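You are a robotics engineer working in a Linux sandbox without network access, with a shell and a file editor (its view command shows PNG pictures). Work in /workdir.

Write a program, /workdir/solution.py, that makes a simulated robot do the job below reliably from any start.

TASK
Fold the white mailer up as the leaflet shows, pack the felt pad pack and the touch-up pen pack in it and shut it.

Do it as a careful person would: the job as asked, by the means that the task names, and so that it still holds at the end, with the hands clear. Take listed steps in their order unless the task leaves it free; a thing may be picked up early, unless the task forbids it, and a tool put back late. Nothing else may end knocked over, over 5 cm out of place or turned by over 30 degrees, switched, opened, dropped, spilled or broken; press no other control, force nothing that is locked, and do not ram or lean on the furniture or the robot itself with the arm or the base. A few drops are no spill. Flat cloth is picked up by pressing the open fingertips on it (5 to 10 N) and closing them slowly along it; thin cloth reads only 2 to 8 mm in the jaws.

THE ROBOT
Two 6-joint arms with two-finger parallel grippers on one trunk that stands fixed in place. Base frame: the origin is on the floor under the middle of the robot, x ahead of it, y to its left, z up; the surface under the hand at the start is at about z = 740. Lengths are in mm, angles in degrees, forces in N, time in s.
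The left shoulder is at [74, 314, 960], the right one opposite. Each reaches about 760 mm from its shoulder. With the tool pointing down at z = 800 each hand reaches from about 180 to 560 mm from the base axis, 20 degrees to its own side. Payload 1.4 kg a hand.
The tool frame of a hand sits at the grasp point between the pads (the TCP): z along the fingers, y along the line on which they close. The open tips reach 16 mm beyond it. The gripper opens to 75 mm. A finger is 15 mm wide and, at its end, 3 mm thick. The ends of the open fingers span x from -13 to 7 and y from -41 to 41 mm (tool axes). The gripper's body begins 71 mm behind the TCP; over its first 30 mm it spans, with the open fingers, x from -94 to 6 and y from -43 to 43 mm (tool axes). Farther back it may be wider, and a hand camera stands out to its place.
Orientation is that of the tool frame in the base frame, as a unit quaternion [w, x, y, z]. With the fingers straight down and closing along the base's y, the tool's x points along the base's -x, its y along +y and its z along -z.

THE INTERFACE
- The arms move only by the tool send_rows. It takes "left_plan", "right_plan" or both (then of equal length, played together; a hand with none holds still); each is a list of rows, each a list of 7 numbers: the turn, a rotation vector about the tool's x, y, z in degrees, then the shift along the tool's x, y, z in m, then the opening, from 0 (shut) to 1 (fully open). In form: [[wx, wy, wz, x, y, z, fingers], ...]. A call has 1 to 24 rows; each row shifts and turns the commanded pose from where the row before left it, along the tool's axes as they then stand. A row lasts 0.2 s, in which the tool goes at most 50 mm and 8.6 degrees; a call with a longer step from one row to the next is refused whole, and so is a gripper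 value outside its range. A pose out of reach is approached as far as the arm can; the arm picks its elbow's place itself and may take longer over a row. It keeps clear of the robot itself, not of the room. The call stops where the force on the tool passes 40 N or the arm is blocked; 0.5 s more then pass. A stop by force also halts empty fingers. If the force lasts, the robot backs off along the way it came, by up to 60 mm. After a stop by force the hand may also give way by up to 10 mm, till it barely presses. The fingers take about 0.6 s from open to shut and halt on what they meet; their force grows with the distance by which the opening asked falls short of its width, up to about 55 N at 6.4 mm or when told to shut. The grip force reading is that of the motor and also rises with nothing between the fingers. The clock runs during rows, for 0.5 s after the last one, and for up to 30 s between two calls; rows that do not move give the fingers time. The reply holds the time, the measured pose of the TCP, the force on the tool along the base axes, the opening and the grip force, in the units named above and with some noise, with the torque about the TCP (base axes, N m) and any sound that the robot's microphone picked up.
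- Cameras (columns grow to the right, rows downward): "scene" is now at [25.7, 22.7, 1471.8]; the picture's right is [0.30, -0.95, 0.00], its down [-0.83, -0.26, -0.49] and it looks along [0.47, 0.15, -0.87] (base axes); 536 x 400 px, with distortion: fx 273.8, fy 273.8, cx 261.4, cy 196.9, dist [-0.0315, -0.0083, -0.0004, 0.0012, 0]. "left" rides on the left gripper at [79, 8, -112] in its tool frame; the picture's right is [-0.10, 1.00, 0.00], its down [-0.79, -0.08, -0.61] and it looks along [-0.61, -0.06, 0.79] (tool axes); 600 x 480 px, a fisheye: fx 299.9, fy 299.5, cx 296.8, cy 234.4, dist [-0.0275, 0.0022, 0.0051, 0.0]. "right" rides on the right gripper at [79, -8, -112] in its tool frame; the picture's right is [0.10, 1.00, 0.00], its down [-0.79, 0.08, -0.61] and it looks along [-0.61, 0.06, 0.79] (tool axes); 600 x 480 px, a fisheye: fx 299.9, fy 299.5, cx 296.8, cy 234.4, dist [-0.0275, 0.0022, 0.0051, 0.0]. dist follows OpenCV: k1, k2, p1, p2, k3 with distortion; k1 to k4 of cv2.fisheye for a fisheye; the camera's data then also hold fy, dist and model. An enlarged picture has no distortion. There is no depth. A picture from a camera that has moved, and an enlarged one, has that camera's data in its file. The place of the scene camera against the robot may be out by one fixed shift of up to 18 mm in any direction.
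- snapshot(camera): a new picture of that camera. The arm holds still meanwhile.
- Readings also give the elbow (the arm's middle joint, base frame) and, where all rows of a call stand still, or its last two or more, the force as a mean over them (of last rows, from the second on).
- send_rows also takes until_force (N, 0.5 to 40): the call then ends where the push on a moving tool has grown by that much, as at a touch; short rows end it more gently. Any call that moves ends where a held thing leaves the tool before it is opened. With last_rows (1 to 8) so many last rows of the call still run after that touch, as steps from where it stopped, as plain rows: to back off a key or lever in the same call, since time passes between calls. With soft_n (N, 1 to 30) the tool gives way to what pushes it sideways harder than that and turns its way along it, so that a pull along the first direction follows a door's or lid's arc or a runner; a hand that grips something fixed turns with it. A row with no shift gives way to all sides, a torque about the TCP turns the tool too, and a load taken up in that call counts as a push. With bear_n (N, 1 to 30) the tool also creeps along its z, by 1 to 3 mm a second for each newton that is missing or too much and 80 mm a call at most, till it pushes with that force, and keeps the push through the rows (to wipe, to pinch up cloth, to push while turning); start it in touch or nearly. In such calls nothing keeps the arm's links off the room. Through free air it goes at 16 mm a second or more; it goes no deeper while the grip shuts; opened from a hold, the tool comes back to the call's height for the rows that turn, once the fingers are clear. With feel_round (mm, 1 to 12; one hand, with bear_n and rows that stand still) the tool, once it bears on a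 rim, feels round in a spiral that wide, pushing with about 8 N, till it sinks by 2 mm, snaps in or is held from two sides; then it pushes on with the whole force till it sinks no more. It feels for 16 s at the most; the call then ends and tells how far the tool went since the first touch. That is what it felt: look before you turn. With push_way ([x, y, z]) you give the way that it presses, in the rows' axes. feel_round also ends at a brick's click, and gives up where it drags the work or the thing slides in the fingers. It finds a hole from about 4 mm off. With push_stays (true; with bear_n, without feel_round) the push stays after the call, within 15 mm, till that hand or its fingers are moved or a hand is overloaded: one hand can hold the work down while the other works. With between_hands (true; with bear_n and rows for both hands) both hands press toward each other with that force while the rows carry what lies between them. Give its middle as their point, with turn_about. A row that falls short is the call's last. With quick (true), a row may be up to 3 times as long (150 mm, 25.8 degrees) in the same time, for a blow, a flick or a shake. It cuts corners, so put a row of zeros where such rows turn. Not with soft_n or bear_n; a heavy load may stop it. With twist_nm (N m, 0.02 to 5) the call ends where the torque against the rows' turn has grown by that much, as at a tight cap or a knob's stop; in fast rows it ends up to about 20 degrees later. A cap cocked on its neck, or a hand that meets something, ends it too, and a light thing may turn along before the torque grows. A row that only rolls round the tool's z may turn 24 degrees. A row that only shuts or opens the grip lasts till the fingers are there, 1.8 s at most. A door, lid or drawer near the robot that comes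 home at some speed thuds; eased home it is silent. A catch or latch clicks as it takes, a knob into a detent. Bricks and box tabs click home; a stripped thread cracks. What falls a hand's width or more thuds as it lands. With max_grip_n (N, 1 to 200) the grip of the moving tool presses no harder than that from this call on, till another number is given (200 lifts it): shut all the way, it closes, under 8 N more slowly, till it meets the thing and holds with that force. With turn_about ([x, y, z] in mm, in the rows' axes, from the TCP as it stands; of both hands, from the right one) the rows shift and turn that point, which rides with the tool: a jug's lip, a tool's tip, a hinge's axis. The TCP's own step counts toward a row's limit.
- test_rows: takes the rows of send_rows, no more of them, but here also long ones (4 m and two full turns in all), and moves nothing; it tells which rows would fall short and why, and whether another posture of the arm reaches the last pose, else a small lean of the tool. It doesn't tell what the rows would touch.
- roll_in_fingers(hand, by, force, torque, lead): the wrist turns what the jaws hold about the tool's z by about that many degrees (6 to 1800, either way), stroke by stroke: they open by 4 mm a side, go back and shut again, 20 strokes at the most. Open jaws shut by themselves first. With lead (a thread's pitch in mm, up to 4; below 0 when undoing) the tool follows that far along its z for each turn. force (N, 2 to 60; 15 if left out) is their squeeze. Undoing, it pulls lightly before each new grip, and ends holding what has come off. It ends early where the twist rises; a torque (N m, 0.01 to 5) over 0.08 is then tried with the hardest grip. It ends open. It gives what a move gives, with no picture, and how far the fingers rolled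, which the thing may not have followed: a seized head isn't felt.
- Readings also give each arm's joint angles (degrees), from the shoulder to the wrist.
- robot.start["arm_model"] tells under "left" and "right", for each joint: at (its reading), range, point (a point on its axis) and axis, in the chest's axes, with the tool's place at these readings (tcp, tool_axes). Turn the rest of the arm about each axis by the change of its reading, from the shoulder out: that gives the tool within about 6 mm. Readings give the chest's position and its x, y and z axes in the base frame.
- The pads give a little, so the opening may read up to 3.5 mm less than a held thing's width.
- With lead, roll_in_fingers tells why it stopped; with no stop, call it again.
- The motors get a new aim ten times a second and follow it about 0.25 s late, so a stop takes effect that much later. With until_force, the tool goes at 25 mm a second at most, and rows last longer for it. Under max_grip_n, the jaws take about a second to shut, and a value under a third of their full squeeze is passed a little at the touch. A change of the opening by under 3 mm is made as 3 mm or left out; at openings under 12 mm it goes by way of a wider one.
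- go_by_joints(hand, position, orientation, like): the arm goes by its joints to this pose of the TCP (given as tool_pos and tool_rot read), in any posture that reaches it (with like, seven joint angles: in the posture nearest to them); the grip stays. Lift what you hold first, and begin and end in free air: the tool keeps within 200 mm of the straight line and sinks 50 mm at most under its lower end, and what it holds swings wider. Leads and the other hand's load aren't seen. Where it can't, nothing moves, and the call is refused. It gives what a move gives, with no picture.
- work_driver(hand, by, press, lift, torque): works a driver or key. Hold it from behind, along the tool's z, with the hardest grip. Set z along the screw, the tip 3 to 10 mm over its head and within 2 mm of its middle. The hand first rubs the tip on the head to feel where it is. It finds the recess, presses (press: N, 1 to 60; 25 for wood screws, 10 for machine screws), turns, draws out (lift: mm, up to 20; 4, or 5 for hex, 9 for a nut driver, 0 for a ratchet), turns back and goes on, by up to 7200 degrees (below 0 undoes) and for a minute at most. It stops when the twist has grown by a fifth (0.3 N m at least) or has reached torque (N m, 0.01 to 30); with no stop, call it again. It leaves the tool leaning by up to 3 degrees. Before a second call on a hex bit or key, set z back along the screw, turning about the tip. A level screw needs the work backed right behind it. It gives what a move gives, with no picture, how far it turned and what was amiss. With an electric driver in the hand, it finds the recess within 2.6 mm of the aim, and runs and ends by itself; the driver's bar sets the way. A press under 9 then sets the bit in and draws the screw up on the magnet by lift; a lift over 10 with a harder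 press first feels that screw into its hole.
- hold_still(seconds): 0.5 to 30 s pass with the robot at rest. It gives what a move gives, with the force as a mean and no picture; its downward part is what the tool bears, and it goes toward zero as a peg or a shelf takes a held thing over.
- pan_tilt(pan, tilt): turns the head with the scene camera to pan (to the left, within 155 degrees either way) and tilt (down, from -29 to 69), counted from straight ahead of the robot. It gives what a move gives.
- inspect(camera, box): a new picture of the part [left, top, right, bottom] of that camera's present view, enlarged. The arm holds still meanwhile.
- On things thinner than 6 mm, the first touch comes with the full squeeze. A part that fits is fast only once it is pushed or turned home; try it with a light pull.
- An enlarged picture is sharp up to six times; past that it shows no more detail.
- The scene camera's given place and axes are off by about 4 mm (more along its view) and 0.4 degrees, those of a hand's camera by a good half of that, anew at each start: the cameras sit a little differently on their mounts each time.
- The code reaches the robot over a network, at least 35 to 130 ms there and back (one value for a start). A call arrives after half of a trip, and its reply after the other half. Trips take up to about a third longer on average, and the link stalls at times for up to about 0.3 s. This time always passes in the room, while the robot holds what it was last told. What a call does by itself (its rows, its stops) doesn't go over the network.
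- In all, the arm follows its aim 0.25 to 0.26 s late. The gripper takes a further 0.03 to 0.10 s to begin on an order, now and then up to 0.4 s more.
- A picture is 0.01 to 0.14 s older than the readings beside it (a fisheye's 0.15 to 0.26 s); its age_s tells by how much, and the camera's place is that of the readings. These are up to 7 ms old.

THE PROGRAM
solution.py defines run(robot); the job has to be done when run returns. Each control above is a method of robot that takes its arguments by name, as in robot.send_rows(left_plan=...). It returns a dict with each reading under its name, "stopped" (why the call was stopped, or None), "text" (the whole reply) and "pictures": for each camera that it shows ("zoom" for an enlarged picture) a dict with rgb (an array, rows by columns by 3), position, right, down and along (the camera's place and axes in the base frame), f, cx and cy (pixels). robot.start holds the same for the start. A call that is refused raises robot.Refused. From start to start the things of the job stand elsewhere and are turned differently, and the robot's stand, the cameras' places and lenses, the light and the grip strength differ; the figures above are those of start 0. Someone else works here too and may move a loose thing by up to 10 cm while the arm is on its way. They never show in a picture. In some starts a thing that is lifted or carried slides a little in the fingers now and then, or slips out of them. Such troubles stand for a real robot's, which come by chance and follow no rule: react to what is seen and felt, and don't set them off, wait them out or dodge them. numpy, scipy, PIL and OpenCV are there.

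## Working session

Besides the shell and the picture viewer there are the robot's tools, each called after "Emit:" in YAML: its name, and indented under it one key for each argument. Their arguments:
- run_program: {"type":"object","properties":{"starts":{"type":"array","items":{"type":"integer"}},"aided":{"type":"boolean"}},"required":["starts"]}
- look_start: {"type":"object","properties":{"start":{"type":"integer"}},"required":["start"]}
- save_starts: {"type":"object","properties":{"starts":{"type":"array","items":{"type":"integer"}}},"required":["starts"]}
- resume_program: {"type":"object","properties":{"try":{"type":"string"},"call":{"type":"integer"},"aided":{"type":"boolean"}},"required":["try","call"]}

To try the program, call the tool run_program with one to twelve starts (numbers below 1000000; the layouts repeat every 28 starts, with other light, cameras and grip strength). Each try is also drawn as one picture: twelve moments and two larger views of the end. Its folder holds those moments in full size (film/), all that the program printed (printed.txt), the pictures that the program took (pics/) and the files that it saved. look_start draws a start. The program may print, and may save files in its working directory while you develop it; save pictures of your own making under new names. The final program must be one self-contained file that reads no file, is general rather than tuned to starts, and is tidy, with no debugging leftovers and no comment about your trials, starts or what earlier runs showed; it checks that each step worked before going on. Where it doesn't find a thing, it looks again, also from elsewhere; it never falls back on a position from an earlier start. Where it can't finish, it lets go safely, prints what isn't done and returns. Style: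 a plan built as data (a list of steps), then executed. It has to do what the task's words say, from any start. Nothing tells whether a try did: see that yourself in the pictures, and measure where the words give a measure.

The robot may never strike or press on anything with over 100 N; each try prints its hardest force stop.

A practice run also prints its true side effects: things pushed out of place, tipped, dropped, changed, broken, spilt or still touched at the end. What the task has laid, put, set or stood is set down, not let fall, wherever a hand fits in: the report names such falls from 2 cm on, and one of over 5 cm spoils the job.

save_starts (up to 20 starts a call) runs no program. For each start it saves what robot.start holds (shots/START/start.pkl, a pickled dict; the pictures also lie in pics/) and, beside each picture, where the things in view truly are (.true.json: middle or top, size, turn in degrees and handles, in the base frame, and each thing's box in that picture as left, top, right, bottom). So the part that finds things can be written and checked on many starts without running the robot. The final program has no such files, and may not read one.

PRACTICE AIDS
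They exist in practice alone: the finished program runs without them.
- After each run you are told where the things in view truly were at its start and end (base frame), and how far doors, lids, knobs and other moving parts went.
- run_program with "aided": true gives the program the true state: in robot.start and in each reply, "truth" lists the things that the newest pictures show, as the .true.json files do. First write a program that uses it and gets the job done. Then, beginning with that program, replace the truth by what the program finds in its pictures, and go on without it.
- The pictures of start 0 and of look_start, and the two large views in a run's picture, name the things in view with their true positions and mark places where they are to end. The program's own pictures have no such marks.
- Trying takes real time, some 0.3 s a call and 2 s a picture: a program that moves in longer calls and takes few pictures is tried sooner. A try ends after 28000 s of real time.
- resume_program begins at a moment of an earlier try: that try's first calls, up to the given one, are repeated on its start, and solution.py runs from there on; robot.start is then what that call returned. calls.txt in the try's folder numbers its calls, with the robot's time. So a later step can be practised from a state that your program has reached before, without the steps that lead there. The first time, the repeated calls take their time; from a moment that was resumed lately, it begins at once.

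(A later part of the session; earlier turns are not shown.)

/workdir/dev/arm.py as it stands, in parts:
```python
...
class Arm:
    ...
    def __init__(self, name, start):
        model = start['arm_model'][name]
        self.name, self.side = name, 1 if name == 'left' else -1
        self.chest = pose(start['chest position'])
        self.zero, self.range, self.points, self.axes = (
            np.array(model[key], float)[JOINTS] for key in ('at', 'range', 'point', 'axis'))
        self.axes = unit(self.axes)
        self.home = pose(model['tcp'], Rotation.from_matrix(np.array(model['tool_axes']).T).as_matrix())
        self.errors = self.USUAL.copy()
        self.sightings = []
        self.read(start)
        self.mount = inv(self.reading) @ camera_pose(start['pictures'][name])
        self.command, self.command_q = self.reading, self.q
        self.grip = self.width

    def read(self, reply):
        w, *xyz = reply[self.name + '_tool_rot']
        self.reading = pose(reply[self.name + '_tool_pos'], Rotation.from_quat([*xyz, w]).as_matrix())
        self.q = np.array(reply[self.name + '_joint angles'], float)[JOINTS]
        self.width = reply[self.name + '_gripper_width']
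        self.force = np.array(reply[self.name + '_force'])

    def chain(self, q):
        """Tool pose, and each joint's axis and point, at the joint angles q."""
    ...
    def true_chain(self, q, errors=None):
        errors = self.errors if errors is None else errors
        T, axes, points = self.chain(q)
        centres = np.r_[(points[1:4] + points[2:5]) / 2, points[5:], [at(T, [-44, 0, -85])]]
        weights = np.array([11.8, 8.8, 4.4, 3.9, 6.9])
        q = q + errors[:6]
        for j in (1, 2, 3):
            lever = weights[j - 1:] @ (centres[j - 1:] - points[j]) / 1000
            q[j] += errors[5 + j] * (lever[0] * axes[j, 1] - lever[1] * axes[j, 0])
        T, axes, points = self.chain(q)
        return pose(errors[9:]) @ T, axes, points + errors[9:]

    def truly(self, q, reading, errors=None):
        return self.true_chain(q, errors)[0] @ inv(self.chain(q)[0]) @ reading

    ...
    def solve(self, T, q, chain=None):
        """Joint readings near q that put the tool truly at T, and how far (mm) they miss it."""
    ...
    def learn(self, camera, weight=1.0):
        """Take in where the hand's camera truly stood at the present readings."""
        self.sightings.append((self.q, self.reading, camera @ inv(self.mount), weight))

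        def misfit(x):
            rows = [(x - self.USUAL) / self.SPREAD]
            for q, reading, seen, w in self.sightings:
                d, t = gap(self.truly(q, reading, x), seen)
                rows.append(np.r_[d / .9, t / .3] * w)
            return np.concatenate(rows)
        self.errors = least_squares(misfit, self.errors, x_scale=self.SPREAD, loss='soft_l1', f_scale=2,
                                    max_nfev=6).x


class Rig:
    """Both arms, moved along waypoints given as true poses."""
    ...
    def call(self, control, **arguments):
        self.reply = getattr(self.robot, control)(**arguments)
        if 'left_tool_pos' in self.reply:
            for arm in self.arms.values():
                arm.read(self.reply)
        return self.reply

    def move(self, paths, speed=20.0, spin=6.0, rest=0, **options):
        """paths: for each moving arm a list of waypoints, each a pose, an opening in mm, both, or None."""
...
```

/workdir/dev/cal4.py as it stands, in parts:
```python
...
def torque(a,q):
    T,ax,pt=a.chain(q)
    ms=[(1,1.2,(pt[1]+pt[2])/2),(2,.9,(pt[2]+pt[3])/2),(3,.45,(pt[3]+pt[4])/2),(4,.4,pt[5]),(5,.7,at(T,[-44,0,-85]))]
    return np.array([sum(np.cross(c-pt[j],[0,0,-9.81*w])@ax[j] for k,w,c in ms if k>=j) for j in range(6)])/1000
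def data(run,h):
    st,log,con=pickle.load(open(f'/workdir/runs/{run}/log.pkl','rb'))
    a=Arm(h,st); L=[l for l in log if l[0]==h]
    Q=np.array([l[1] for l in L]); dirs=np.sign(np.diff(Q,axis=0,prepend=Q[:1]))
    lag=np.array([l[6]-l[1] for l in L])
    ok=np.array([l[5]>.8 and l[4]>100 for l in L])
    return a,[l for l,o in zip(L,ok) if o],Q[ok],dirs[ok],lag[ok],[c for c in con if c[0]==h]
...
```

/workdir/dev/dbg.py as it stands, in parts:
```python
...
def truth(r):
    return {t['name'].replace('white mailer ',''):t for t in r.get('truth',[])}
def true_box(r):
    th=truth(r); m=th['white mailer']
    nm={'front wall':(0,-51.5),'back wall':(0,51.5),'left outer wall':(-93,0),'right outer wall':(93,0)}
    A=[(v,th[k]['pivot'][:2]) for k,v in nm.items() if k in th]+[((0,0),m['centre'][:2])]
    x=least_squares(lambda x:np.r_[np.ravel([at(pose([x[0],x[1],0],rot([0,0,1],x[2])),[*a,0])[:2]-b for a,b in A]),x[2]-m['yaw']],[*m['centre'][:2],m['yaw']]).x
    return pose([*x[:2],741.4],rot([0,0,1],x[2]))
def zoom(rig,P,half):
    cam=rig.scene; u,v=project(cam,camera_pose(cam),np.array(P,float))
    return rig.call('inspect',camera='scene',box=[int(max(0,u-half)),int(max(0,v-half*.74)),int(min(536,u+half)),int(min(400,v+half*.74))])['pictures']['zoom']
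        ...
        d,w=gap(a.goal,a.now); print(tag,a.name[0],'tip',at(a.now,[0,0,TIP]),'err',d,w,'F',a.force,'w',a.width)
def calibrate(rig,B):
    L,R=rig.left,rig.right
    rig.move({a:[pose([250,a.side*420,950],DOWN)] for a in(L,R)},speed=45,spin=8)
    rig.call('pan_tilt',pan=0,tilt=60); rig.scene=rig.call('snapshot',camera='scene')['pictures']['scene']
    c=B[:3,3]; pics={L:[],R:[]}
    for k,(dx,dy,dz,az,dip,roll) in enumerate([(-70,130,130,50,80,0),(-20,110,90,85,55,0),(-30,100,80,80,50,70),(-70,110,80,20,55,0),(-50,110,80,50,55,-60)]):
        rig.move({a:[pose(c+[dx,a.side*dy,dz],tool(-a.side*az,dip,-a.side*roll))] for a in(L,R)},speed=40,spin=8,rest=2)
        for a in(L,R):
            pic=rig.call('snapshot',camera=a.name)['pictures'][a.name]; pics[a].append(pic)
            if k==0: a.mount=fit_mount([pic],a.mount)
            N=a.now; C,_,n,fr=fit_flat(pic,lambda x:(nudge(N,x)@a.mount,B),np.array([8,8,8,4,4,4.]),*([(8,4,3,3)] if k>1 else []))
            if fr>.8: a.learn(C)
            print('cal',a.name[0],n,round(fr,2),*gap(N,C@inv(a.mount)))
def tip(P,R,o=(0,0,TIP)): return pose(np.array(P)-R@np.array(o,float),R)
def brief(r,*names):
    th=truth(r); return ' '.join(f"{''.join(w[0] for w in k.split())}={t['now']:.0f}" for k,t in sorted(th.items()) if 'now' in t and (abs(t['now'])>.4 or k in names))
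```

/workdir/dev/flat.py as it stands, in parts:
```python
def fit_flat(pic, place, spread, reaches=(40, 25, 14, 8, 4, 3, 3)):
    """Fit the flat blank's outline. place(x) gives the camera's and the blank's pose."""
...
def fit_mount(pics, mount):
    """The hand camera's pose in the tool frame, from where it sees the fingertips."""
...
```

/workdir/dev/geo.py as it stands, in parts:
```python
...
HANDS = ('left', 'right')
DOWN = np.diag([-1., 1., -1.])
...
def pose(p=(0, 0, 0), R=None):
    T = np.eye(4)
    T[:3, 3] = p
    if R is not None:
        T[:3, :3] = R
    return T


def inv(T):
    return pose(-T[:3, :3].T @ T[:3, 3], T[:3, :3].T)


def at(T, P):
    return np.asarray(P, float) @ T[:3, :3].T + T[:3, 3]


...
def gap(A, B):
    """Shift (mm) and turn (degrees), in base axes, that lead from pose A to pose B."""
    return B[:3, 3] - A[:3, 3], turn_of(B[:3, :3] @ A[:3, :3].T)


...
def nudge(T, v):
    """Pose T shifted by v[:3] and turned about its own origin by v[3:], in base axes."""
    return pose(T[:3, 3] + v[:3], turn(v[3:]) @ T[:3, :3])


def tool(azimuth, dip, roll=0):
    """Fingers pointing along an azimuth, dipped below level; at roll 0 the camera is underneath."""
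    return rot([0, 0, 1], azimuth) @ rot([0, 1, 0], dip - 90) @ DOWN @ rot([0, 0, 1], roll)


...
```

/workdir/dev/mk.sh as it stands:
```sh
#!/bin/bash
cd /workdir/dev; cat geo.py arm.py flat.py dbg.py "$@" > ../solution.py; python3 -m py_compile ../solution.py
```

```bash
cd /workdir/dev; cat > cal5.py <<'E'
from cal4 import *
for run,h in [('012_start6','left'),('012_start12','right')]:
    a,L,Q,dirs,lag,con=data(run,h)
    tq=np.array([torque(a,q) for q in Q]); F=[tq]
    A0=[];b=[];Js=[]
    for l in L:
        q,M,Tt=l[1:4]
        T,ax,pt=a.chain(q); Jm=np.r_[np.cross(ax,T[:3,3]-pt).T*np.pi/180,ax.T*3]; Js.append(Jm)
        H=np.zeros((6,6)); H[:3,:3]=T[:3,:3]; H[3:,3:]=T[:3,:3]*3
        d,w=gap(M,Tt); b.append(np.r_[d,w*3]); A0.append(np.c_[Jm,H,np.eye(6)*[1,1,1,0,0,0]])
    b=np.ravel(b); A=np.vstack([np.hstack([A0[i]]+[Js[i]*f[i] for f in F]) for i in range(len(L))])
    pr=np.r_[[.1]*6,[.3]*3,[2]*3,[.1]*6,[.2]*(6*len(F))]
    x=least_squares(lambda x:np.r_[A@x-b,pr*x],np.zeros(A.shape[1]),loss='cauchy').x
    print(run,h); print(x.reshape(-1,6))
    e=(b-A@x).reshape(-1,6)
    for i,l in enumerate(L):
        print(i,l[4],round(l[5],2),Q[i].round(0),'e',(e[i]/[1,1,1,3,3,3]).round(1),'dq',np.linalg.solve(Js[i],e[i]).round(1),'fk',np.linalg.norm(gap(a.chain(Q[i])[0],l[2])[0]).round(1))
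E
python3 cal5.py
```

```text
012_start6 left
[[ -0.67  -1.63   0.46  -3.21  -1.37  -4.33]
 [ -0.87   0.54   1.26  -0.19   0.11  -0.  ]
 [-11.86  -2.08  -0.46   0.    -0.    -0.  ]
 [ -0.     0.08   0.09   0.41   0.4   -0.02]]
0 456 0.96 [ 17.  27.  98.  34.  83. -12.] e [ 0.  -1.2  1.7 -0.1 -0.1  0. ] dq [ 0.1 -0.1 -0.2  0.2 -0.   0.2] fk 0.7
1 479 0.95 [ 16.  12. 134.  -8.  77.   8.] e [-0.4 -1.6  1.5  0.  -0.1 -0.3] dq [ 0.2 -0.2 -0.1  0.2 -0.  -0.1] fk 0.3
2 318 0.99 [ 31.  54.  62.  61.  93. -46.] e [-0.3  0.5  0.1 -0.  -0.   0.3] dq [-0.  -0.1  0.2 -0.1  0.   0.2] fk 0.2
3 429 0.98 [ 25.  17. 122.  24.  81. -87.] e [ 0.1 -1.2  0.7  0.   0.1 -0. ] dq [ 0.2  0.1 -0.3  0.3  0.   0.1] fk 0.3
4 349 0.98 [ 31.  35.  99.  37.  67. -47.] e [ 0.8  1.3  0.4  0.3 -0.1  0.2] dq [-0.1 -0.  -0.1  0.2  0.3  0.1] fk 0.3
5 338 0.95 [ 42.  19. 138. -15. 126. -54.] e [ 0.4  0.1 -0.4  0.1 -0.1 -0. ] dq [-0.   0.2 -0.  -0.2  0.1 -0.2] fk 0.4
6 333 0.99 [ 36.  78.  20.  85.  91. -24.] e [ 15.3 -12.4  19.3  -2.3  -3.6   0. ] dq [  0.2   9.  -23.4  10.2   0.3   0.2] fk 0.1
7 319 0.94 [ 66.  39.  92.  26. 130.  -6.] e [ -6.9  16.2 -17.5   2.4   0.6  -0.1] dq [ 0.1 -0.2  4.6 -2.1  0.4 -0.2] fk 0.6
8 382 0.99 [ 41.  36.  88.  37. 113.  -2.] e [-0.1 -0.4 -1.   0.  -0.1  0. ] dq [ 0.1  0.1  0.2 -0.3  0.1  0.1] fk 0.3
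9 351 0.93 [ 15.  34. 101.  40.  69. -48.] e [ 0.4 -0.1  1.5 -0.1  0.   0.2] dq [-0.  -0.1 -0.2  0.3 -0.   0.2] fk 0.7
10 410 0.98 [  7.  24. 113.  38.  68.  58.] e [ 0.  -1.6  1.2 -0.5  0.1 -0.1] dq [ 0.1  0.  -0.1  0.1 -0.5  0. ] fk 0.5
11 306 0.99 [ 46.  55.  73.  36. 125.  96.] e [-0.1  1.  -1.4 -0.1 -0.2 -0.2] dq [-0.1 -0.3  1.  -1.2 -0.  -0.3] fk 0.4
12 242 0.94 [31. 43. 91. 48. 61. 26.] e [-0.3 -0.2 -0.9  0.2 -0.  -0. ] dq [ 0.1  0.1 -0.  -0.1  0.2  0.1] fk 0.3
13 380 0.94 [ 27.  28. 143. -39.  69.  66.] e [ 0.1  2.  -0.1  0.1 -0.  -0.2] dq [-0.4 -0.1  0.1  0.3 -0.3 -0.5] fk 0.4
14 205 1.0 [ 38.  50.  83.  14.  74. -79.] e [ 1.   2.4 -0.1  0.1 -0.2  0.1] dq [-0.2 -0.2  0.4 -0.2  0.1 -0.2] fk 0.8
15 423 0.97 [ 32.  28. 104.  40.  86.  78.] e [-0.5 -0.3 -0.9  0.1 -0.1 -0. ] dq [ 0.1  0.   0.2 -0.3  0.1  0.1] fk 0.2
16 330 0.97 [ 28.  17. 118.  47.  84. -72.] e [-0.2 -1.7  0.3  0.2  0.2 -0.1] dq [ 0.3  0.3 -0.5  0.4  0.1  0.3] fk 0.3
17 376 0.97 [ 53.  32. 103.  24. 126. -20.] e [-0.2  0.1 -1.9  0.3 -0.2  0. ] dq [ 0.1  0.3  0.1 -0.3  0.3  0. ] fk 0.4
18 436 0.99 [ 15.  25. 107.  46.  67. -83.] e [ 0.7 -0.1  1.2  0.  -0.   0.3] dq [ 0.  -0.1 -0.2  0.1  0.   0.4] fk 0.6
19 462 0.94 [  6.   6. 144.   6.  62.  51.] e [ 0.2 -0.3  2.  -0.3  0.1 -0. ] dq [-0.1 -0.2 -0.3  0.5 -0.3  0. ] fk 0.2
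20 326 0.99 [ 47.  46.  73.  30. 114.   5.] e [-0.1  0.6 -1.1 -0.2 -0.1 -0.3] dq [-0.1 -0.4  1.  -1.  -0.2 -0.4] fk 0.3
21 362 0.96 [ 18.  46.  90.  52.  50. -53.] e [ 0.5 -0.4  0.9  0.1 -0.1  0.2] dq [ 0.  -0.2  0.  -0.1  0.1  0.3] fk 0.2
22 380 0.98 [ 21.  33. 104.  26.  82. -44.] e [ 0.5  0.3  0.9 -0.  -0.   0.2] dq [-0.1 -0.  -0.2  0.2  0.   0.1] fk 0.5
23 361 0.99 [ 32.  37.  92.  24. 107. -28.] e [-0.5 -1.2 -0.1 -0.1 -0.1 -0.1] dq [ 0.1 -0.1  0.2 -0.2 -0.   0. ] fk 0.7
24 340 0.96 [26. 59. 62. 64. 51. 32.] e [-0.7 -0.2  0.   0.1 -0.1 -0.1] dq [ 0.1 -0.2  0.4 -0.3  0.1  0.1] fk 0.2
25 348 0.97 [ 20.  65.  42.  81.  45. -27.] e [-1.2 -0.8  0.6 -0.1 -0.2 -0. ] dq [ 0.1 -0.8  1.4 -0.9 -0.   0.1] fk 0.4
26 211 0.98 [44. 47. 68. 63. 87. 80.] e [-1.1  0.5 -2.7  0.2 -0.5  0.1] dq [ 0.2 -0.5  1.4 -1.1  0.5  0.3] fk 0.5
27 354 0.99 [29. 51. 79. 24. 60. 81.] e [ 0.6  2.3 -0.  -0.  -0.  -0.1] dq [-0.3 -0.1  0.2  0.  -0.2 -0.4] fk 0.2
28 300 0.99 [ 52.  26. 121.  12. 105. -71.] e [ 0.4  1.6 -1.5  0.5  0.   0.2] dq [-0.1  0.3 -0.1  0.1  0.3  0. ] fk 0.6
29 327 0.98 [ 28.  37.  98.  20. 101.  47.] e [-0.4 -1.8  0.3 -0.2 -0.1 -0.3] dq [ 0.2 -0.1  0.1 -0.3 -0.1 -0.1] fk 0.6
30 229 0.97 [ 30.  74.  36.  73.  56. -45.] e [ 0.2  2.8  0.7  0.  -0.3  0.3] dq [-0.2 -1.7  3.1 -1.8  0.2  0.1] fk 0.6
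31 323 0.96 [36. 39. 86. 57. 89. 60.] e [ 0.6  0.6 -1.4 -0.  -0.2  0.3] dq [-0.1 -0.1  0.4 -0.5  0.1  0.3] fk 0.6
32 268 0.99 [ 41.  31. 102.  50.  89. -98.] e [-0.8 -0.7 -1.3  0.3  0.   0.1] dq [ 0.3  0.3 -0.1  0.   0.2  0.3] fk 0.4
33 366 0.94 [ 45.  35.  97.  40. 109.   3.] e [-0.1  0.7 -1.8  0.2  0.   0.3] dq [-0.   0.2  0.1 -0.1  0.1  0.2] fk 0.3
34 346 0.95 [ 37.  31. 123. -12.  70.  52.] e [-0.   0.8 -1.1  0.2 -0.2 -0.3] dq [-0.1  0.1 -0.   0.   0.  -0.4] fk 0.2
012_start12 right
[[ 0.08 -1.11 -0.15  5.76 -0.66  0.16]
 [-0.58  0.26  0.63  0.12 -0.03 -0.  ]
 [18.88 -5.12 -6.64  0.   -0.   -0.  ]
 [ 0.    0.08  0.03  0.38  0.28  0.  ]]
0 364 0.98 [42. 69. 18. 77. 88. 26.] e [-20.  -20.1 -23.9  -3.7   3.9  -0.1] dq [ -0.1 -31.3  68.1 -31.4   0.2  -0. ] fk 0.2
1 352 0.96 [ 56.  23. 143. -44. 116. -51.] e [-0.3  0.1 -0.5 -0.1 -0.   0.3] dq [-0.   0.1  0.1 -0.2 -0.2 -0.2] fk 0.2
2 396 0.99 [ 56.  45.  76.  35. 125. -50.] e [ 0.9 -0.9 -0.6 -0.  -0.1 -0.1] dq [-0.1  0.   0.2 -0.3  0.1 -0.1] fk 0.5
3 432 0.94 [ 54.  39.  77.  47. 114.  56.] e [-0.7 -0.  -0.8  0.  -0.1  0.2] dq [ 0.1 -0.2  0.5 -0.4  0.  -0.1] fk 0.6
4 436 0.94 [40. 33. 91. 46. 91. 74.] e [ 0.  -0.1 -0.3 -0.1 -0.1 -0. ] dq [ 0.1 -0.   0.1 -0.1  0.2  0. ] fk 0.6
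5 383 0.94 [ 35.  14. 143.  -9.  94.  75.] e [-0.6  0.1  0.1  0.   0.   0. ] dq [ 0.  -0.1  0.1  0.  -0.   0. ] fk 0.4
6 433 0.93 [ 30.  -4. 160. -20.  81.  55.] e [-0.3  0.5 -0.2  0.1  0.1  0.1] dq [ 0.   0.2 -0.  -0.1 -0.2  0. ] fk 0.5
7 427 0.95 [ 35.   6. 137.   1.  92. -56.] e [0.2 0.3 0.2 0.  0.1 0. ] dq [-0.   0.  -0.1  0.1 -0.1  0. ] fk 0.4
8 389 0.96 [ 48.  24. 107.  26.  91.  -6.] e [ 0.6 -0.2  0.4 -0.1 -0.  -0. ] dq [-0.   0.  -0.2  0.2  0.1 -0. ] fk 0.5
9 371 0.96 [ 27.  37.  96.  23.  81. -14.] e [ 0.3  0.2  1.1  0.  -0.1  0. ] dq [ 0.  -0.1 -0.   0.   0.1 -0. ] fk 0.8
10 255 0.99 [ 53.  40.  87.  43.  87. -56.] e [ 0.  -0.1  0.2 -0.   0.  -0.1] dq [-0.   0.  -0.1  0.1  0.   0.1] fk 0.4
11 255 0.98 [ 48.  29. 105.  26. 115. -70.] e [-0.3  0.6 -1.1 -0.  -0.1 -0.1] dq [ 0.1  0.2 -0.  -0.1  0.2  0.2] fk 0.3
12 444 0.95 [ 26.   7. 150. -14.  62. -71.] e [-0.1  0.6  0.5 -0.1  0.   0.1] dq [ 0.1 -0.1 -0.1  0.3  0.1  0. ] fk 0.4
13 345 0.98 [ 38.  42.  72.  49. 101.  70.] e [-1.2  0.9  0.5  0.1 -0.1 -0. ] dq [ 0.2 -0.3  0.4 -0.2  0.   0.2] fk 0.2
14 307 0.97 [ 60.  28. 116.  22. 114. -21.] e [ 0.4 -0.6 -0.8 -0.2  0.1 -0.1] dq [-0.1  0.3 -0.2  0.2  0.  -0. ] fk 0.5
15 353 0.94 [ 66.  26. 109.  14. 114.  -9.] e [ 0.6 -0.9 -1.2 -0.1  0.1  0. ] dq [-0.2  0.1  0.1 -0.1 -0.1 -0.1] fk 0.6
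16 325 0.97 [ 30.  35. 101.  17.  68.  33.] e [ 0.9 -1.1  0.8 -0.1 -0.2 -0.2] dq [-0.1 -0.2  0.   0.1  0.2 -0. ] fk 0.3
17 361 0.95 [ 26.  26. 110.  26.  48. -74.] e [-0.2  1.3  0.4 -0.1  0.   0. ] dq [ 0.2  0.  -0.2  0.1  0.1  0.2] fk 0.5
18 289 0.99 [ 59.  39.  77.  52.  88. -70.] e [-0.4 -0.5 -0.6 -0.1 -0.2 -0.1] dq [ 0.1 -0.2  0.4 -0.4  0.3  0.1] fk 0.4
19 302 0.96 [ 39.  23. 130. -17. 111. -74.] e [ 0.3 -0.  -0.3  0.2 -0.   0. ] dq [-0.1  0.   0.1 -0.3 -0.2  0. ] fk 0.5
20 321 0.94 [ 44.  29. 107.  35.  95.  51.] e [-0.2  0.6 -0.5 -0.2 -0.2  0. ] dq [ 0.2  0.1 -0.1 -0.   0.3  0.1] fk 0.7
21 330 0.96 [ 42.  17. 124.  30.  90. -76.] e [-0.1  0.5  0.5 -0.2  0.1 -0. ] dq [ 0.1  0.1 -0.3  0.4  0.1  0.1] fk 0.4
22 355 0.95 [ 44.   2. 154. -17.  86. -99.] e [-0.7  0.2 -0.   0.   0.1  0.1] dq [ 0.1 -0.1  0.1  0.  -0.1  0.1] fk 0.3
23 291 0.96 [ 75.  51.  67.  53. 127. -20.] e [-0.1 -0.1 -2.  -0.3 -0.2 -0. ] dq [ 0.1  0.4 -0.1 -0.   0.3  0.1] fk 0.2
24 248 0.95 [ 45.  32. 100.  25.  65. -21.] e [ 0.4 -1.   0.4 -0.3 -0.2  0. ] dq [-0.  -0.1 -0.1  0.3  0.2 -0.2] fk 0.5
25 295 0.97 [ 32.  30. 113.   3. 101.  54.] e [-0.6  0.8  0.8  0.2 -0.1  0.2] dq [ 0.1 -0.2  0.3 -0.3 -0.2 -0.1] fk 0.5
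26 382 0.95 [56. 56. 47. 63. 97. 36.] e [-0.4 -0.6 -0.2  0.  -0.2 -0. ] dq [ 0.  -0.4  0.8 -0.5  0.1  0. ] fk 0.3
27 372 0.96 [23. 31. 93. 43. 85. 44.] e [ 0.6 -0.3 -0.2 -0.  -0.1 -0.2] dq [-0.  -0.   0.1 -0.1  0.1  0.1] fk 0.3
28 302 0.97 [40. 45. 91. 14. 70. 89.] e [-0.8 -1.2  0.9  0.  -0.3  0.1] dq [-0.  -0.5  0.7 -0.4  0.1 -0.2] fk 1.1
29 315 0.98 [ 46.  29. 109. -10.  98.   8.] e [ 0.6 -1.5 -0.1  0.1 -0.  -0.1] dq [-0.2 -0.1  0.3 -0.2 -0.1 -0.1] fk 0.3
30 394 0.95 [ 18.  55.  71.  56.  41. -17.] e [-0.1  0.5  0.2  0.1 -0.4  0.1] dq [ 0.1 -0.2  0.3 -0.4  0.  -0.1] fk 0.7
31 342 0.97 [ 24.  27. 109.  25.  58.  42.] e [ 0.3 -0.1  0.5 -0.1  0.  -0.2] dq [ 0.  -0.1 -0.1  0.1  0.1  0.2] fk 0.5
32 397 0.94 [ 28.   3. 135.  30.  82.  75.] e [ 0.7  0.3 -0.  -0.1  0.1 -0.3] dq [ 0.   0.2 -0.2  0.1  0.1  0.3] fk 0.3
```

```bash
cd /workdir/dev; cat > cal6.py <<'E'
from cal4 import *
for run in ['012_start6','012_start12']:
  for h in HANDS:
    a,L,Q,dirs,lag,con=data(run,h); print(run,h)
    X=[];Y=[]
    for c in con:
        _,q,cq,F,M,st=c
        T,ax,pt=a.chain(q); tau=np.cross(ax,T[:3,3]-pt)@F/1000+ax@np.array(M)
        X.append(cq-q);Y.append(tau)
        if run.endswith('12') and h=='left': print('  dq',cq-q,'tau',tau,'F',F,'dx',gap(T,a.chain(cq)[0])[0],st)
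    X=np.array(X);Y=np.array(Y)
    for j in range(6):
        p=np.polyfit(X[:,j],Y[:,j],1); print(j,p,'res',np.std(np.polyval(p,X[:,j])-Y[:,j]).round(3),'range',X[:,j].std().round(2))
E
python3 cal6.py
```

```text
012_start6 left
0 [-3.95 -0.77] res 0.427 range 0.15
1 [-6.88 -1.3 ] res 0.947 range 0.5
2 [-3.73  0.01] res 0.705 range 0.24
3 [-0.29  0.24] res 0.263 range 1.68
4 [-0.26 -0.01] res 0.171 range 2.17
5 [-0.15  0.02] res 0.056 range 0.86
012_start6 right
0 [-1.44  0.07] res 0.266 range 0.08
1 [-3.24 -0.41] res 0.927 range 0.13
2 [-1.43 -0.19] res 0.542 range 0.24
3 [-0.2   0.02] res 0.285 range 0.59
4 [-0.36 -0.09] res 0.165 range 0.51
5 [-0.18 -0.04] res 0.044 range 0.27
012_start12 left
  dq [-0.13  0.19 -0.37  0.3  -0.4  -0.39] tau [-0.04  0.3   0.34  0.15  0.02  0.  ] F [-0.4  0.4 -0.5] dx [ 0.76 -0.37  0.03] None
  dq [-0.13  0.15 -0.36  0.24 -0.4  -0.39] tau [-0.26 -0.11  0.11  0.11  0.12  0.  ] F [-0.2  0.8  0.6] dx [ 1.09 -0.57  0.4 ] None
  dq [-0.13  0.4  -0.36 -0.02 -0.4  -0.39] tau [ 0.19 -1.43 -0.5   0.02 -0.14  0.06] F [-1.3  0.3  4.2] dx [ 1.23 -0.66 -1.11] None
  dq [-0.13  0.61 -0.31 -0.29 -0.4  -0.39] tau [-0.12 -2.59 -0.82  0.1  -0.08  0.04] F [-1.9  1.7  7.8] dx [ 1.15 -0.61 -2.53] None
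  dq [-0.03  0.77 -0.28 -0.37 -0.3  -0.39] tau [-0.48 -3.39 -1.2   0.02 -0.01  0.04] F [-1.8  2.6  9.9] dx [ 0.54 -0.76 -3.68] None
  dq [-0.07  0.75 -0.13 -1.06 -0.11 -0.61] tau [-0.01 -2.85 -0.09  0.67 -0.23  0.15] F [-4.6  3.2  9.9] dx [ 2.72 -0.97 -3.49] None
  dq [ 0.11  0.58 -0.12  0.01  0.01 -0.27] tau [-0.74 -3.69 -1.71 -0.24  0.06 -0.01] F [-0.5  2.5 10.2] dx [-1.33  0.15 -3.62] None
  dq [-0.21  0.63 -0.03 -0.2  -0.17 -0.73] tau [ 0.25 -2.73 -0.36  0.39 -0.3   0.12] F [-4.   2.1  8.9] dx [ 0.06  1.78 -4.04] None
  dq [ 0.04  0.6   0.08 -0.86 -0.23 -0.35] tau [-0.91 -2.65 -0.37  0.42  0.16 -0.  ] F [-2.3  4.3  8.7] dx [ 0.27 -1.04 -3.52] None
  dq [-0.13  0.57  0.02 -0.28 -0.1  -0.59] tau [-0.28 -4.24 -1.73 -0.11 -0.12  0.08] F [-2.   2.1 12. ] dx [-0.12  1.37 -3.77] None
  dq [ 0.1   0.    0.03 -0.29 -0.25  0.24] tau [-0.09 -0.12  0.32  0.28 -0.13  0.05] F [-1.2  0.6  1.2] dx [ 0.53 -1.12  0.38] None
  dq [-0.1   0.11 -0.11 -0.06 -0.25  0.04] tau [ 0.01  0.03  0.36  0.22 -0.01 -0.03] F [-1.2  0.5  0.6] dx [0.78 0.11 0.17] None
  dq [ 0.    0.12 -0.15 -0.23 -0.25  0.04] tau [0.17 0.23 0.46 0.23 0.03 0.02] F [-1.2 -0.1  0.1] dx [ 1.34 -0.44  0.06] None
  dq [-0.1   0.26 -0.19 -0.03 -0.25  0.04] tau [ 0.07 -0.22  0.16  0.18 -0.13  0.02] F [-0.8  0.1  1.2] dx [ 0.68  0.1  -0.46] None
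  dq [ 0.    0.13 -0.01 -0.19 -0.25  0.04] tau [ 0.23  0.28  0.64  0.34 -0.04  0.04] F [-1.7 -0.1  0.3] dx [ 0.21 -0.47 -0.23] None
  dq [ 0.01  0.12 -0.01 -0.1  -0.25  0.06] tau [ 0.01 -0.6   0.18  0.36 -0.3   0.08] F [-1.3  0.4  2.8] dx [-0.02 -0.52 -0.07] None
  dq [-0.11 -0.06 -0.01  0.12  0.35 -0.17] tau [-0.33 -0.35 -0.74 -0.37  0.01 -0.03] F [ 2.   0.3 -0.2] dx [ 0.08  1.3  -0.49] None
  dq [-0.16  0.13 -0.14  0.29  0.26 -0.18] tau [ 0.56 -0.19  0.16  0.18 -0.33  0.1 ] F [-0.7 -1.6  1.1] dx [-0.13  1.47 -0.89] None
  dq [ 0.07 -0.08 -0.08 -0.17  0.35  0.17] tau [ 0.05 -0.21 -0.01  0.07 -0.17  0.03] F [-0.2 -0.1  0.8] dx [ 1.14  0.17 -0.31] None
  dq [-0.1   0.03 -0.11  0.31  0.35 -0.26] tau [0.11 0.2  0.25 0.08 0.02 0.  ] F [-0.6 -0.2 -0.3] dx [-0.17  1.3  -0.65] None
  dq [-0.4   0.2   0.37 -0.91 -0.12 -0.6 ] tau [ 0.33 -0.05  0.16  0.09 -0.1   0.04] F [-1.3 -0.3  0.6] dx [ 1.39  1.98 -0.9 ] None
  dq [-0.3   0.24  0.08 -0.77 -0.12 -0.5 ] tau [ 0.03 -0.13  0.02  0.03  0.02 -0.01] F [-0.3  0.1  0.7] dx [ 1.93  0.26 -0.44] None
  dq [-0.2   0.39  0.18 -0.62 -0.42 -0.3 ] tau [-0.09 -0.71  0.38  0.17  0.38 -0.04] F [-1.9  1.7  3.9] dx [-0.07  0.52 -2.26] None
  dq [-0.3   0.49  0.17 -0.51 -0.92 -0.3 ] tau [ 0.1  -1.37 -0.22 -0.09  0.43 -0.09] F [-1.7  0.8  5.6] dx [-0.83  0.46 -3.64] None
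  dq [-0.3   0.44  0.26 -0.36 -1.23 -0.1 ] tau [ 0.27 -1.13  0.3   0.14  0.37 -0.06] F [-3.1  1.3  5.6] dx [-2.03  0.64 -4.41] None
  dq [-0.36  0.34  0.35 -0.34 -1.27 -0.04] tau [ 0.4  -1.37 -0.23 -0.13  0.34 -0.08] F [-2.4  0.3  5.4] dx [-2.12  1.14 -4.26] None
  dq [-0.02  0.15  0.46  0.73 -1.17  0.54] tau [-0.48 -1.02 -0.85 -0.41  0.43 -0.16] F [1.9 0.4 2.6] dx [-5.91  2.72 -5.21] None
  dq [-0.37  0.22  0.28  0.81 -1.22 -0.05] tau [ 0.63 -0.89 -0.55 -0.27 -0.02 -0.01] F [-1.4 -1.3  2.7] dx [-3.91  3.6  -4.93] None
  dq [-0.23  0.17  0.13  0.08 -1.63  0.24] tau [ 0.03 -1.48  0.13  0.05  0.6  -0.07] F [-2.7  1.7  6.7] dx [-2.74 -0.91 -3.92] None
  dq [-0.3   0.04  0.26  0.54 -1.62  0.2 ] tau [ 0.67 -1.32 -0.99 -0.46  0.05 -0.04] F [-1.  -1.8  3.7] dx [-3.76  1.04 -4.22] None
0 [-1.62 -0.2 ] res 0.279 range 0.14
1 [-4.45  0.17] res 0.701 range 0.24
2 [-0.09 -0.21] res 0.612 range 0.22
3 [-0.33  0.03] res 0.205 range 0.45
4 [-0.28 -0.09] res 0.173 range 0.54
5 [-0.11 -0.01] res 0.055 range 0.3
012_start12 right
0 [0.88 0.13] res 0.233 range 0.07
1 [ 0.12 -0.12] res 0.231 range 0.18
2 [-0.46  0.04] res 0.285 range 0.21
3 [0.13 0.11] res 0.158 range 0.34
4 [ 0.02 -0.03] res 0.137 range 0.14
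5 [-0.05  0.01] res 0.033 range 0.13
```

```bash
cd /workdir/dev
cat > cal7.py <<'E'
from cal4 import *
rng=np.random.default_rng(0)
for run in ['012_start6','012_start12']:
  for h in HANDS:
    a,L,Q,dirs,lag,con=data(run,h)
    ok=[i for i in range(len(L)) if np.abs(lag[i]).max()<1.2]; print(run,h,len(ok),[(i,lag[i]) for i in range(len(L)) if i not in ok])
    for n in (3,5,8,12):
        E=[]
        for t in range(4):
            p=rng.permutation(ok); a.errors=a.USUAL.copy(); a.sightings=[]
            for i in p[:n]: a.learn(L[i][3]@a.mount)
            for i in p[n:]:
                d,w=gap(a.truly(L[i][1],L[i][2]),L[i][3]); E.append(np.r_[d,w])
        print('  ',n,np.sqrt(np.mean(np.square(E),0)),np.median(np.abs(E),0))
E
python3 cal7.py
```

```text
012_start6 left 33 [(6, array([-0.17,  1.66, -4.53,  1.48, -0.05,  0.21])), (7, array([-0.03,  0.59, -1.32,  2.14,  0.  ,  0.54]))]
   3 [212.33 283.42 171.34  23.55  15.9   55.57] [194.71 287.72 165.75  20.28  12.66  48.91]
   5 [196.63 302.2  162.89  16.31  22.3   56.65] [179.47 298.76 153.98  12.5   16.26  43.97]
   8 [301.7  281.57 183.19  10.23   7.58  60.09] [278.11 282.34 180.71   5.1    6.66  65.4 ]
   12 [299.11 315.85 175.56   6.63   6.56  51.11] [271.21 316.38 174.61   4.94   5.97  43.68]
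012_start6 right 36 []
   3 [ 71.68  81.56 102.45  15.94  22.3   48.34] [ 61.11  70.06 102.26  12.26  13.17  41.5 ]
   5 [73.31 67.23 85.93 22.99 29.86 34.66] [43.63 54.11 80.25  9.78 21.8   7.42]
   8 [78.48 28.29 97.32  7.06 15.85 14.86] [59.64 18.6  95.9   4.65 15.37 12.72]
   12 [52.3  53.85 91.01 15.99 28.92 51.83] [50.99 26.1  87.13  7.36 16.59 35.08]
012_start12 left 35 []
   3 [ 52.96  37.23 128.28  18.98  23.63  34.47] [ 46.49  24.37 122.39  14.48  13.57  21.84]
   5 [ 40.25  73.33 110.32  16.25  28.64  44.2 ] [30.51 55.39 99.51 11.67 13.99 24.28]
   8 [44.02 36.97 98.99 15.39 23.6  24.71] [39.41 20.09 89.31 12.46 18.94 12.2 ]
   12 [36.65 28.81 98.45 18.96 32.39 44.27] [27.59 16.82 84.93 16.52 26.65 38.18]
012_start12 right 32 [(0, array([ 0.14, -0.25,  1.05,  8.39,  0.03,  0.23]))]
   3 [ 51.27  59.76 139.41  16.55  24.74  35.13] [ 37.3   39.32 133.09  12.67  19.78  23.13]
   5 [ 31.09  40.64 163.09  20.12  19.47  34.48] [ 23.96  28.15 160.75  13.12  13.9   28.54]
   8 [ 33.26  37.47 139.07  15.13  30.64  47.58] [ 15.36  25.24 141.46  10.58  21.18  48.28]
   12 [ 19.96  57.39 133.46  20.12  33.43  56.35] [ 14.06  36.14 131.33  16.71  26.39  54.7 ]
```

```bash
cd /workdir/dev; sed -i 's/for i in p\[:n\]: a.learn(L\[i\]\[3\]@a.mount)/for i in p[:n]: a.q,a.reading=L[i][1:3]; a.learn(L[i][3]@a.mount)/' cal7.py; python3 cal7.py
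```

```text
012_start6 left 33 [(6, array([-0.17,  1.66, -4.53,  1.48, -0.05,  0.21])), (7, array([-0.03,  0.59, -1.32,  2.14,  0.  ,  0.54]))]
   3 [1.51 1.8  2.02 0.31 0.3  0.26] [1.03 1.34 1.19 0.22 0.2  0.19]
   5 [1.1  1.5  1.49 0.27 0.27 0.26] [0.72 1.18 1.12 0.18 0.17 0.21]
   8 [0.78 1.45 1.27 0.24 0.25 0.23] [0.5  0.88 1.02 0.16 0.14 0.19]
   12 [0.69 1.32 1.15 0.22 0.24 0.23] [0.43 0.96 1.   0.14 0.16 0.2 ]
012_start6 right 36 []
   3 [1.39 1.45 1.93 0.25 0.38 0.33] [0.93 0.96 1.54 0.15 0.27 0.16]
   5 [1.2  0.87 2.04 0.23 0.35 0.29] [0.84 0.64 1.42 0.18 0.3  0.2 ]
   8 [0.99 0.95 1.64 0.22 0.3  0.26] [0.69 0.74 1.2  0.17 0.26 0.18]
   12 [0.84 0.87 1.57 0.2  0.36 0.28] [0.54 0.66 1.18 0.15 0.27 0.18]
012_start12 left 35 []
   3 [1.75 1.35 2.34 0.46 0.64 0.43] [1.32 1.01 1.41 0.33 0.35 0.3 ]
   5 [1.62 1.36 1.55 0.45 0.67 0.32] [1.2  0.96 0.99 0.32 0.57 0.19]
   8 [1.21 1.12 1.59 0.43 0.7  0.33] [0.91 0.89 1.01 0.28 0.6  0.21]
   12 [1.46 1.17 1.68 0.46 0.61 0.31] [0.94 0.87 0.96 0.39 0.51 0.17]
012_start12 right 32 [(0, array([ 0.14, -0.25,  1.05,  8.39,  0.03,  0.23]))]
   3 [1.39 1.17 1.77 0.25 0.19 0.15] [0.96 0.88 0.94 0.17 0.14 0.09]
   5 [0.96 0.97 1.06 0.2  0.17 0.12] [0.72 0.74 0.64 0.14 0.12 0.06]
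   8 [0.88 0.76 1.04 0.17 0.15 0.13] [0.68 0.67 0.77 0.13 0.1  0.07]
   12 [0.86 0.77 0.92 0.17 0.14 0.13] [0.69 0.61 0.71 0.13 0.1  0.07]
```

```bash
cd /workdir/dev; python3 - <<'E'
s=open('arm.py').read()
s=s.replace("""        self.sightings = []
        self.read(start)""","""        self.sightings = []
        self.read(start)
        self.local_q, self.local = self.q, np.zeros(6)""")
s=s.replace("""        errors = self.errors if errors is None else errors
        T, axes, points = self.chain(q)
        centres""","""        near = np.exp(-np.sum(((q - self.local_q) / [25, 25, 40, 40, 40, 70]) ** 2)) if errors is None else 0
        errors = self.errors if errors is None else errors
        T, axes, points = self.chain(q)
        centres""")
s=s.replace("return pose(errors[9:]) @ T, axes, points + errors[9:]","return nudge(pose(errors[9:]) @ T, self.local * near), axes, points + errors[9:]")
s=s.replace("""                                    max_nfev=6).x
""","""                                    max_nfev=6).x
        self.local_q = self.q
        self.local = .8 * np.concatenate(gap(self.truly(self.q, self.reading, self.errors), self.sightings[-1][2]))
""")
open('arm.py','w').write(s)
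s=open('dbg.py').read()
i=s.index('def calibrate'); j=s.index('def tip(')
s=s[:i]+'''def settle(rig):
    for _ in range(4):
        if all(np.abs(a.command_q-a.q).max()<1.5 for a in rig.arms.values()): return
        before=[a.q for a in rig.arms.values()]; rig.call('hold_still',seconds=.6)
        if all(np.abs(a.q-b).max()<.15 for a,b in zip(rig.arms.values(),before)): return
def sight(rig,a,B,first=False,wide=False,quiet=False):
    pic=rig.call('snapshot',camera=a.name)['pictures'][a.name]
    if first: a.mount=fit_mount([pic],a.mount)
    N=a.now; C,_,n,fr=fit_flat(pic,lambda x:(nudge(N,x)@a.mount,B),np.array([8,8,8,4,4,4.]),*([] if wide or first else [(8,4,3,3)]))
    if fr>.75 and n>60: a.learn(C)
    if not quiet: print('cal',a.name[0],n,round(fr,2),*gap(N,C@inv(a.mount)))
def calibrate(rig,B):
    L,R=rig.left,rig.right
    rig.move({a:[pose([250,a.side*420,950],DOWN)] for a in(L,R)},speed=45,spin=8)
    rig.call('pan_tilt',pan=0,tilt=60); rig.scene=rig.call('snapshot',camera='scene')['pictures']['scene']
    c=B[:3,3]
    for k,(dx,dy,dz,az,dip,roll) in enumerate([(-70,130,130,50,80,0),(-20,110,90,85,55,0),(-30,100,80,80,50,70),(-70,110,80,20,55,0),(-50,110,80,50,55,-60),(-120,100,70,10,45,-70)]):
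        rig.move({a:[pose(c+[dx,a.side*dy,dz],tool(-a.side*az,dip,-a.side*roll))] for a in(L,R)},speed=40,spin=8,rest=2); settle(rig)
        for a in(L,R): sight(rig,a,B,k==0,k<2,quiet=k<4)
'''+s[j:]
open('dbg.py','w').write(s)
E
cat > e8.py <<'E'
def run(robot):
    rig=Rig(robot); L,R=rig.left,rig.right; B=true_box(robot.start); t0=time.time()
    calibrate(rig,B)
    Rb=B[:3,:3]; yaw=np.degrees(np.arctan2(Rb[1,1],Rb[0,1]))
    def look(tag):
        zoom(rig,at(B,[0,-30,20]),55); print(tag,brief(rig.reply),truth(rig.reply)['white mailer']['centre'])
    RR=tool(yaw+75,50,0)
    RL=tool(yaw,45,90); o=(0,38*np.sign(-RL[2,1]),16); h=1.7
    X=-40
    def arc(a,r,off=0):
        a=np.radians(a); return at(B,[X,-51.5-r*np.cos(a)-off*np.sin(a),r*np.sin(a)-off*np.cos(a)])
    rig.move({R:[pose(at(B,[150,80,120]),RR)],L:[(tip(at(B,[X,-120,90]),RL,o),75),tip(at(B,[X,-118,8]),RL,o)]},rest=2); settle(rig); sight(rig,L,B)
    rig.move({R:[(tip(at(B,[-10,80,30]),RR,(6,0,16)),0),tip(at(B,[-10,80,-10]),RR,(6,0,16))]},rest=2)
    look('x'); B=true_box(rig.reply)
    rig.move({L:[tip(at(B,[X,-116,-1.4]),RL,o)]},speed=4,rest=1); print('table',at(inv(B)@L.now,o),L.force)
    rig.move({L:[tip(at(B,[X,-101,-1.4]),RL,o)]},speed=3,rest=1); 
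    print(at(inv(B)@L.now,o),L.force)
    for a in (5,10,20,30,45,60):
        rig.move({L:[tip(arc(a,49),RL,o)]},speed=3); print('   ',a,at(inv(B)@L.now,o),L.force,brief(rig.reply))
    look('60')
    rig.move({L:[tip(at(B,[X,-130,45]),RL,o)]},speed=6,rest=2); look('off')
    rig.call('hold_still',seconds=5); print(brief(rig.reply))
    if truth(rig.reply)['front wall']['now']<5: return
    RL=tool(yaw,45,90); o=(0,0,16)
    for top in (75,90,105,120,140,160):
        now=truth(rig.reply)['front wall']['now']
        a0=max(now-25,15)
        rig.move({L:[(tip(arc(a0,75,6),RL,o),0),tip(arc(a0,45,6),RL,o)]},speed=10)
        rig.move({L:[tip(arc(a,45,4),RL,o) for a in np.arange(a0,top+1,5)]},speed=5,rest=2); look(f'top {top} {L.force}')
        now=truth(rig.reply)['front wall']['now']
        rig.move({L:[tip(arc(a,45,4),RL,o) for a in np.arange(top,max(top-65,19),-5)]},speed=5,rest=2); print('  off',brief(rig.reply))
        rig.call('hold_still',seconds=8); print('  later',brief(rig.reply))
E
./mk.sh e8.py; python3 fake.py 6; python3 fake.py 12; python3 fake.py 3
```

```text
dry ok 24.800000000000004
dry ok 23.000000000000007
dry ok 22.6
```

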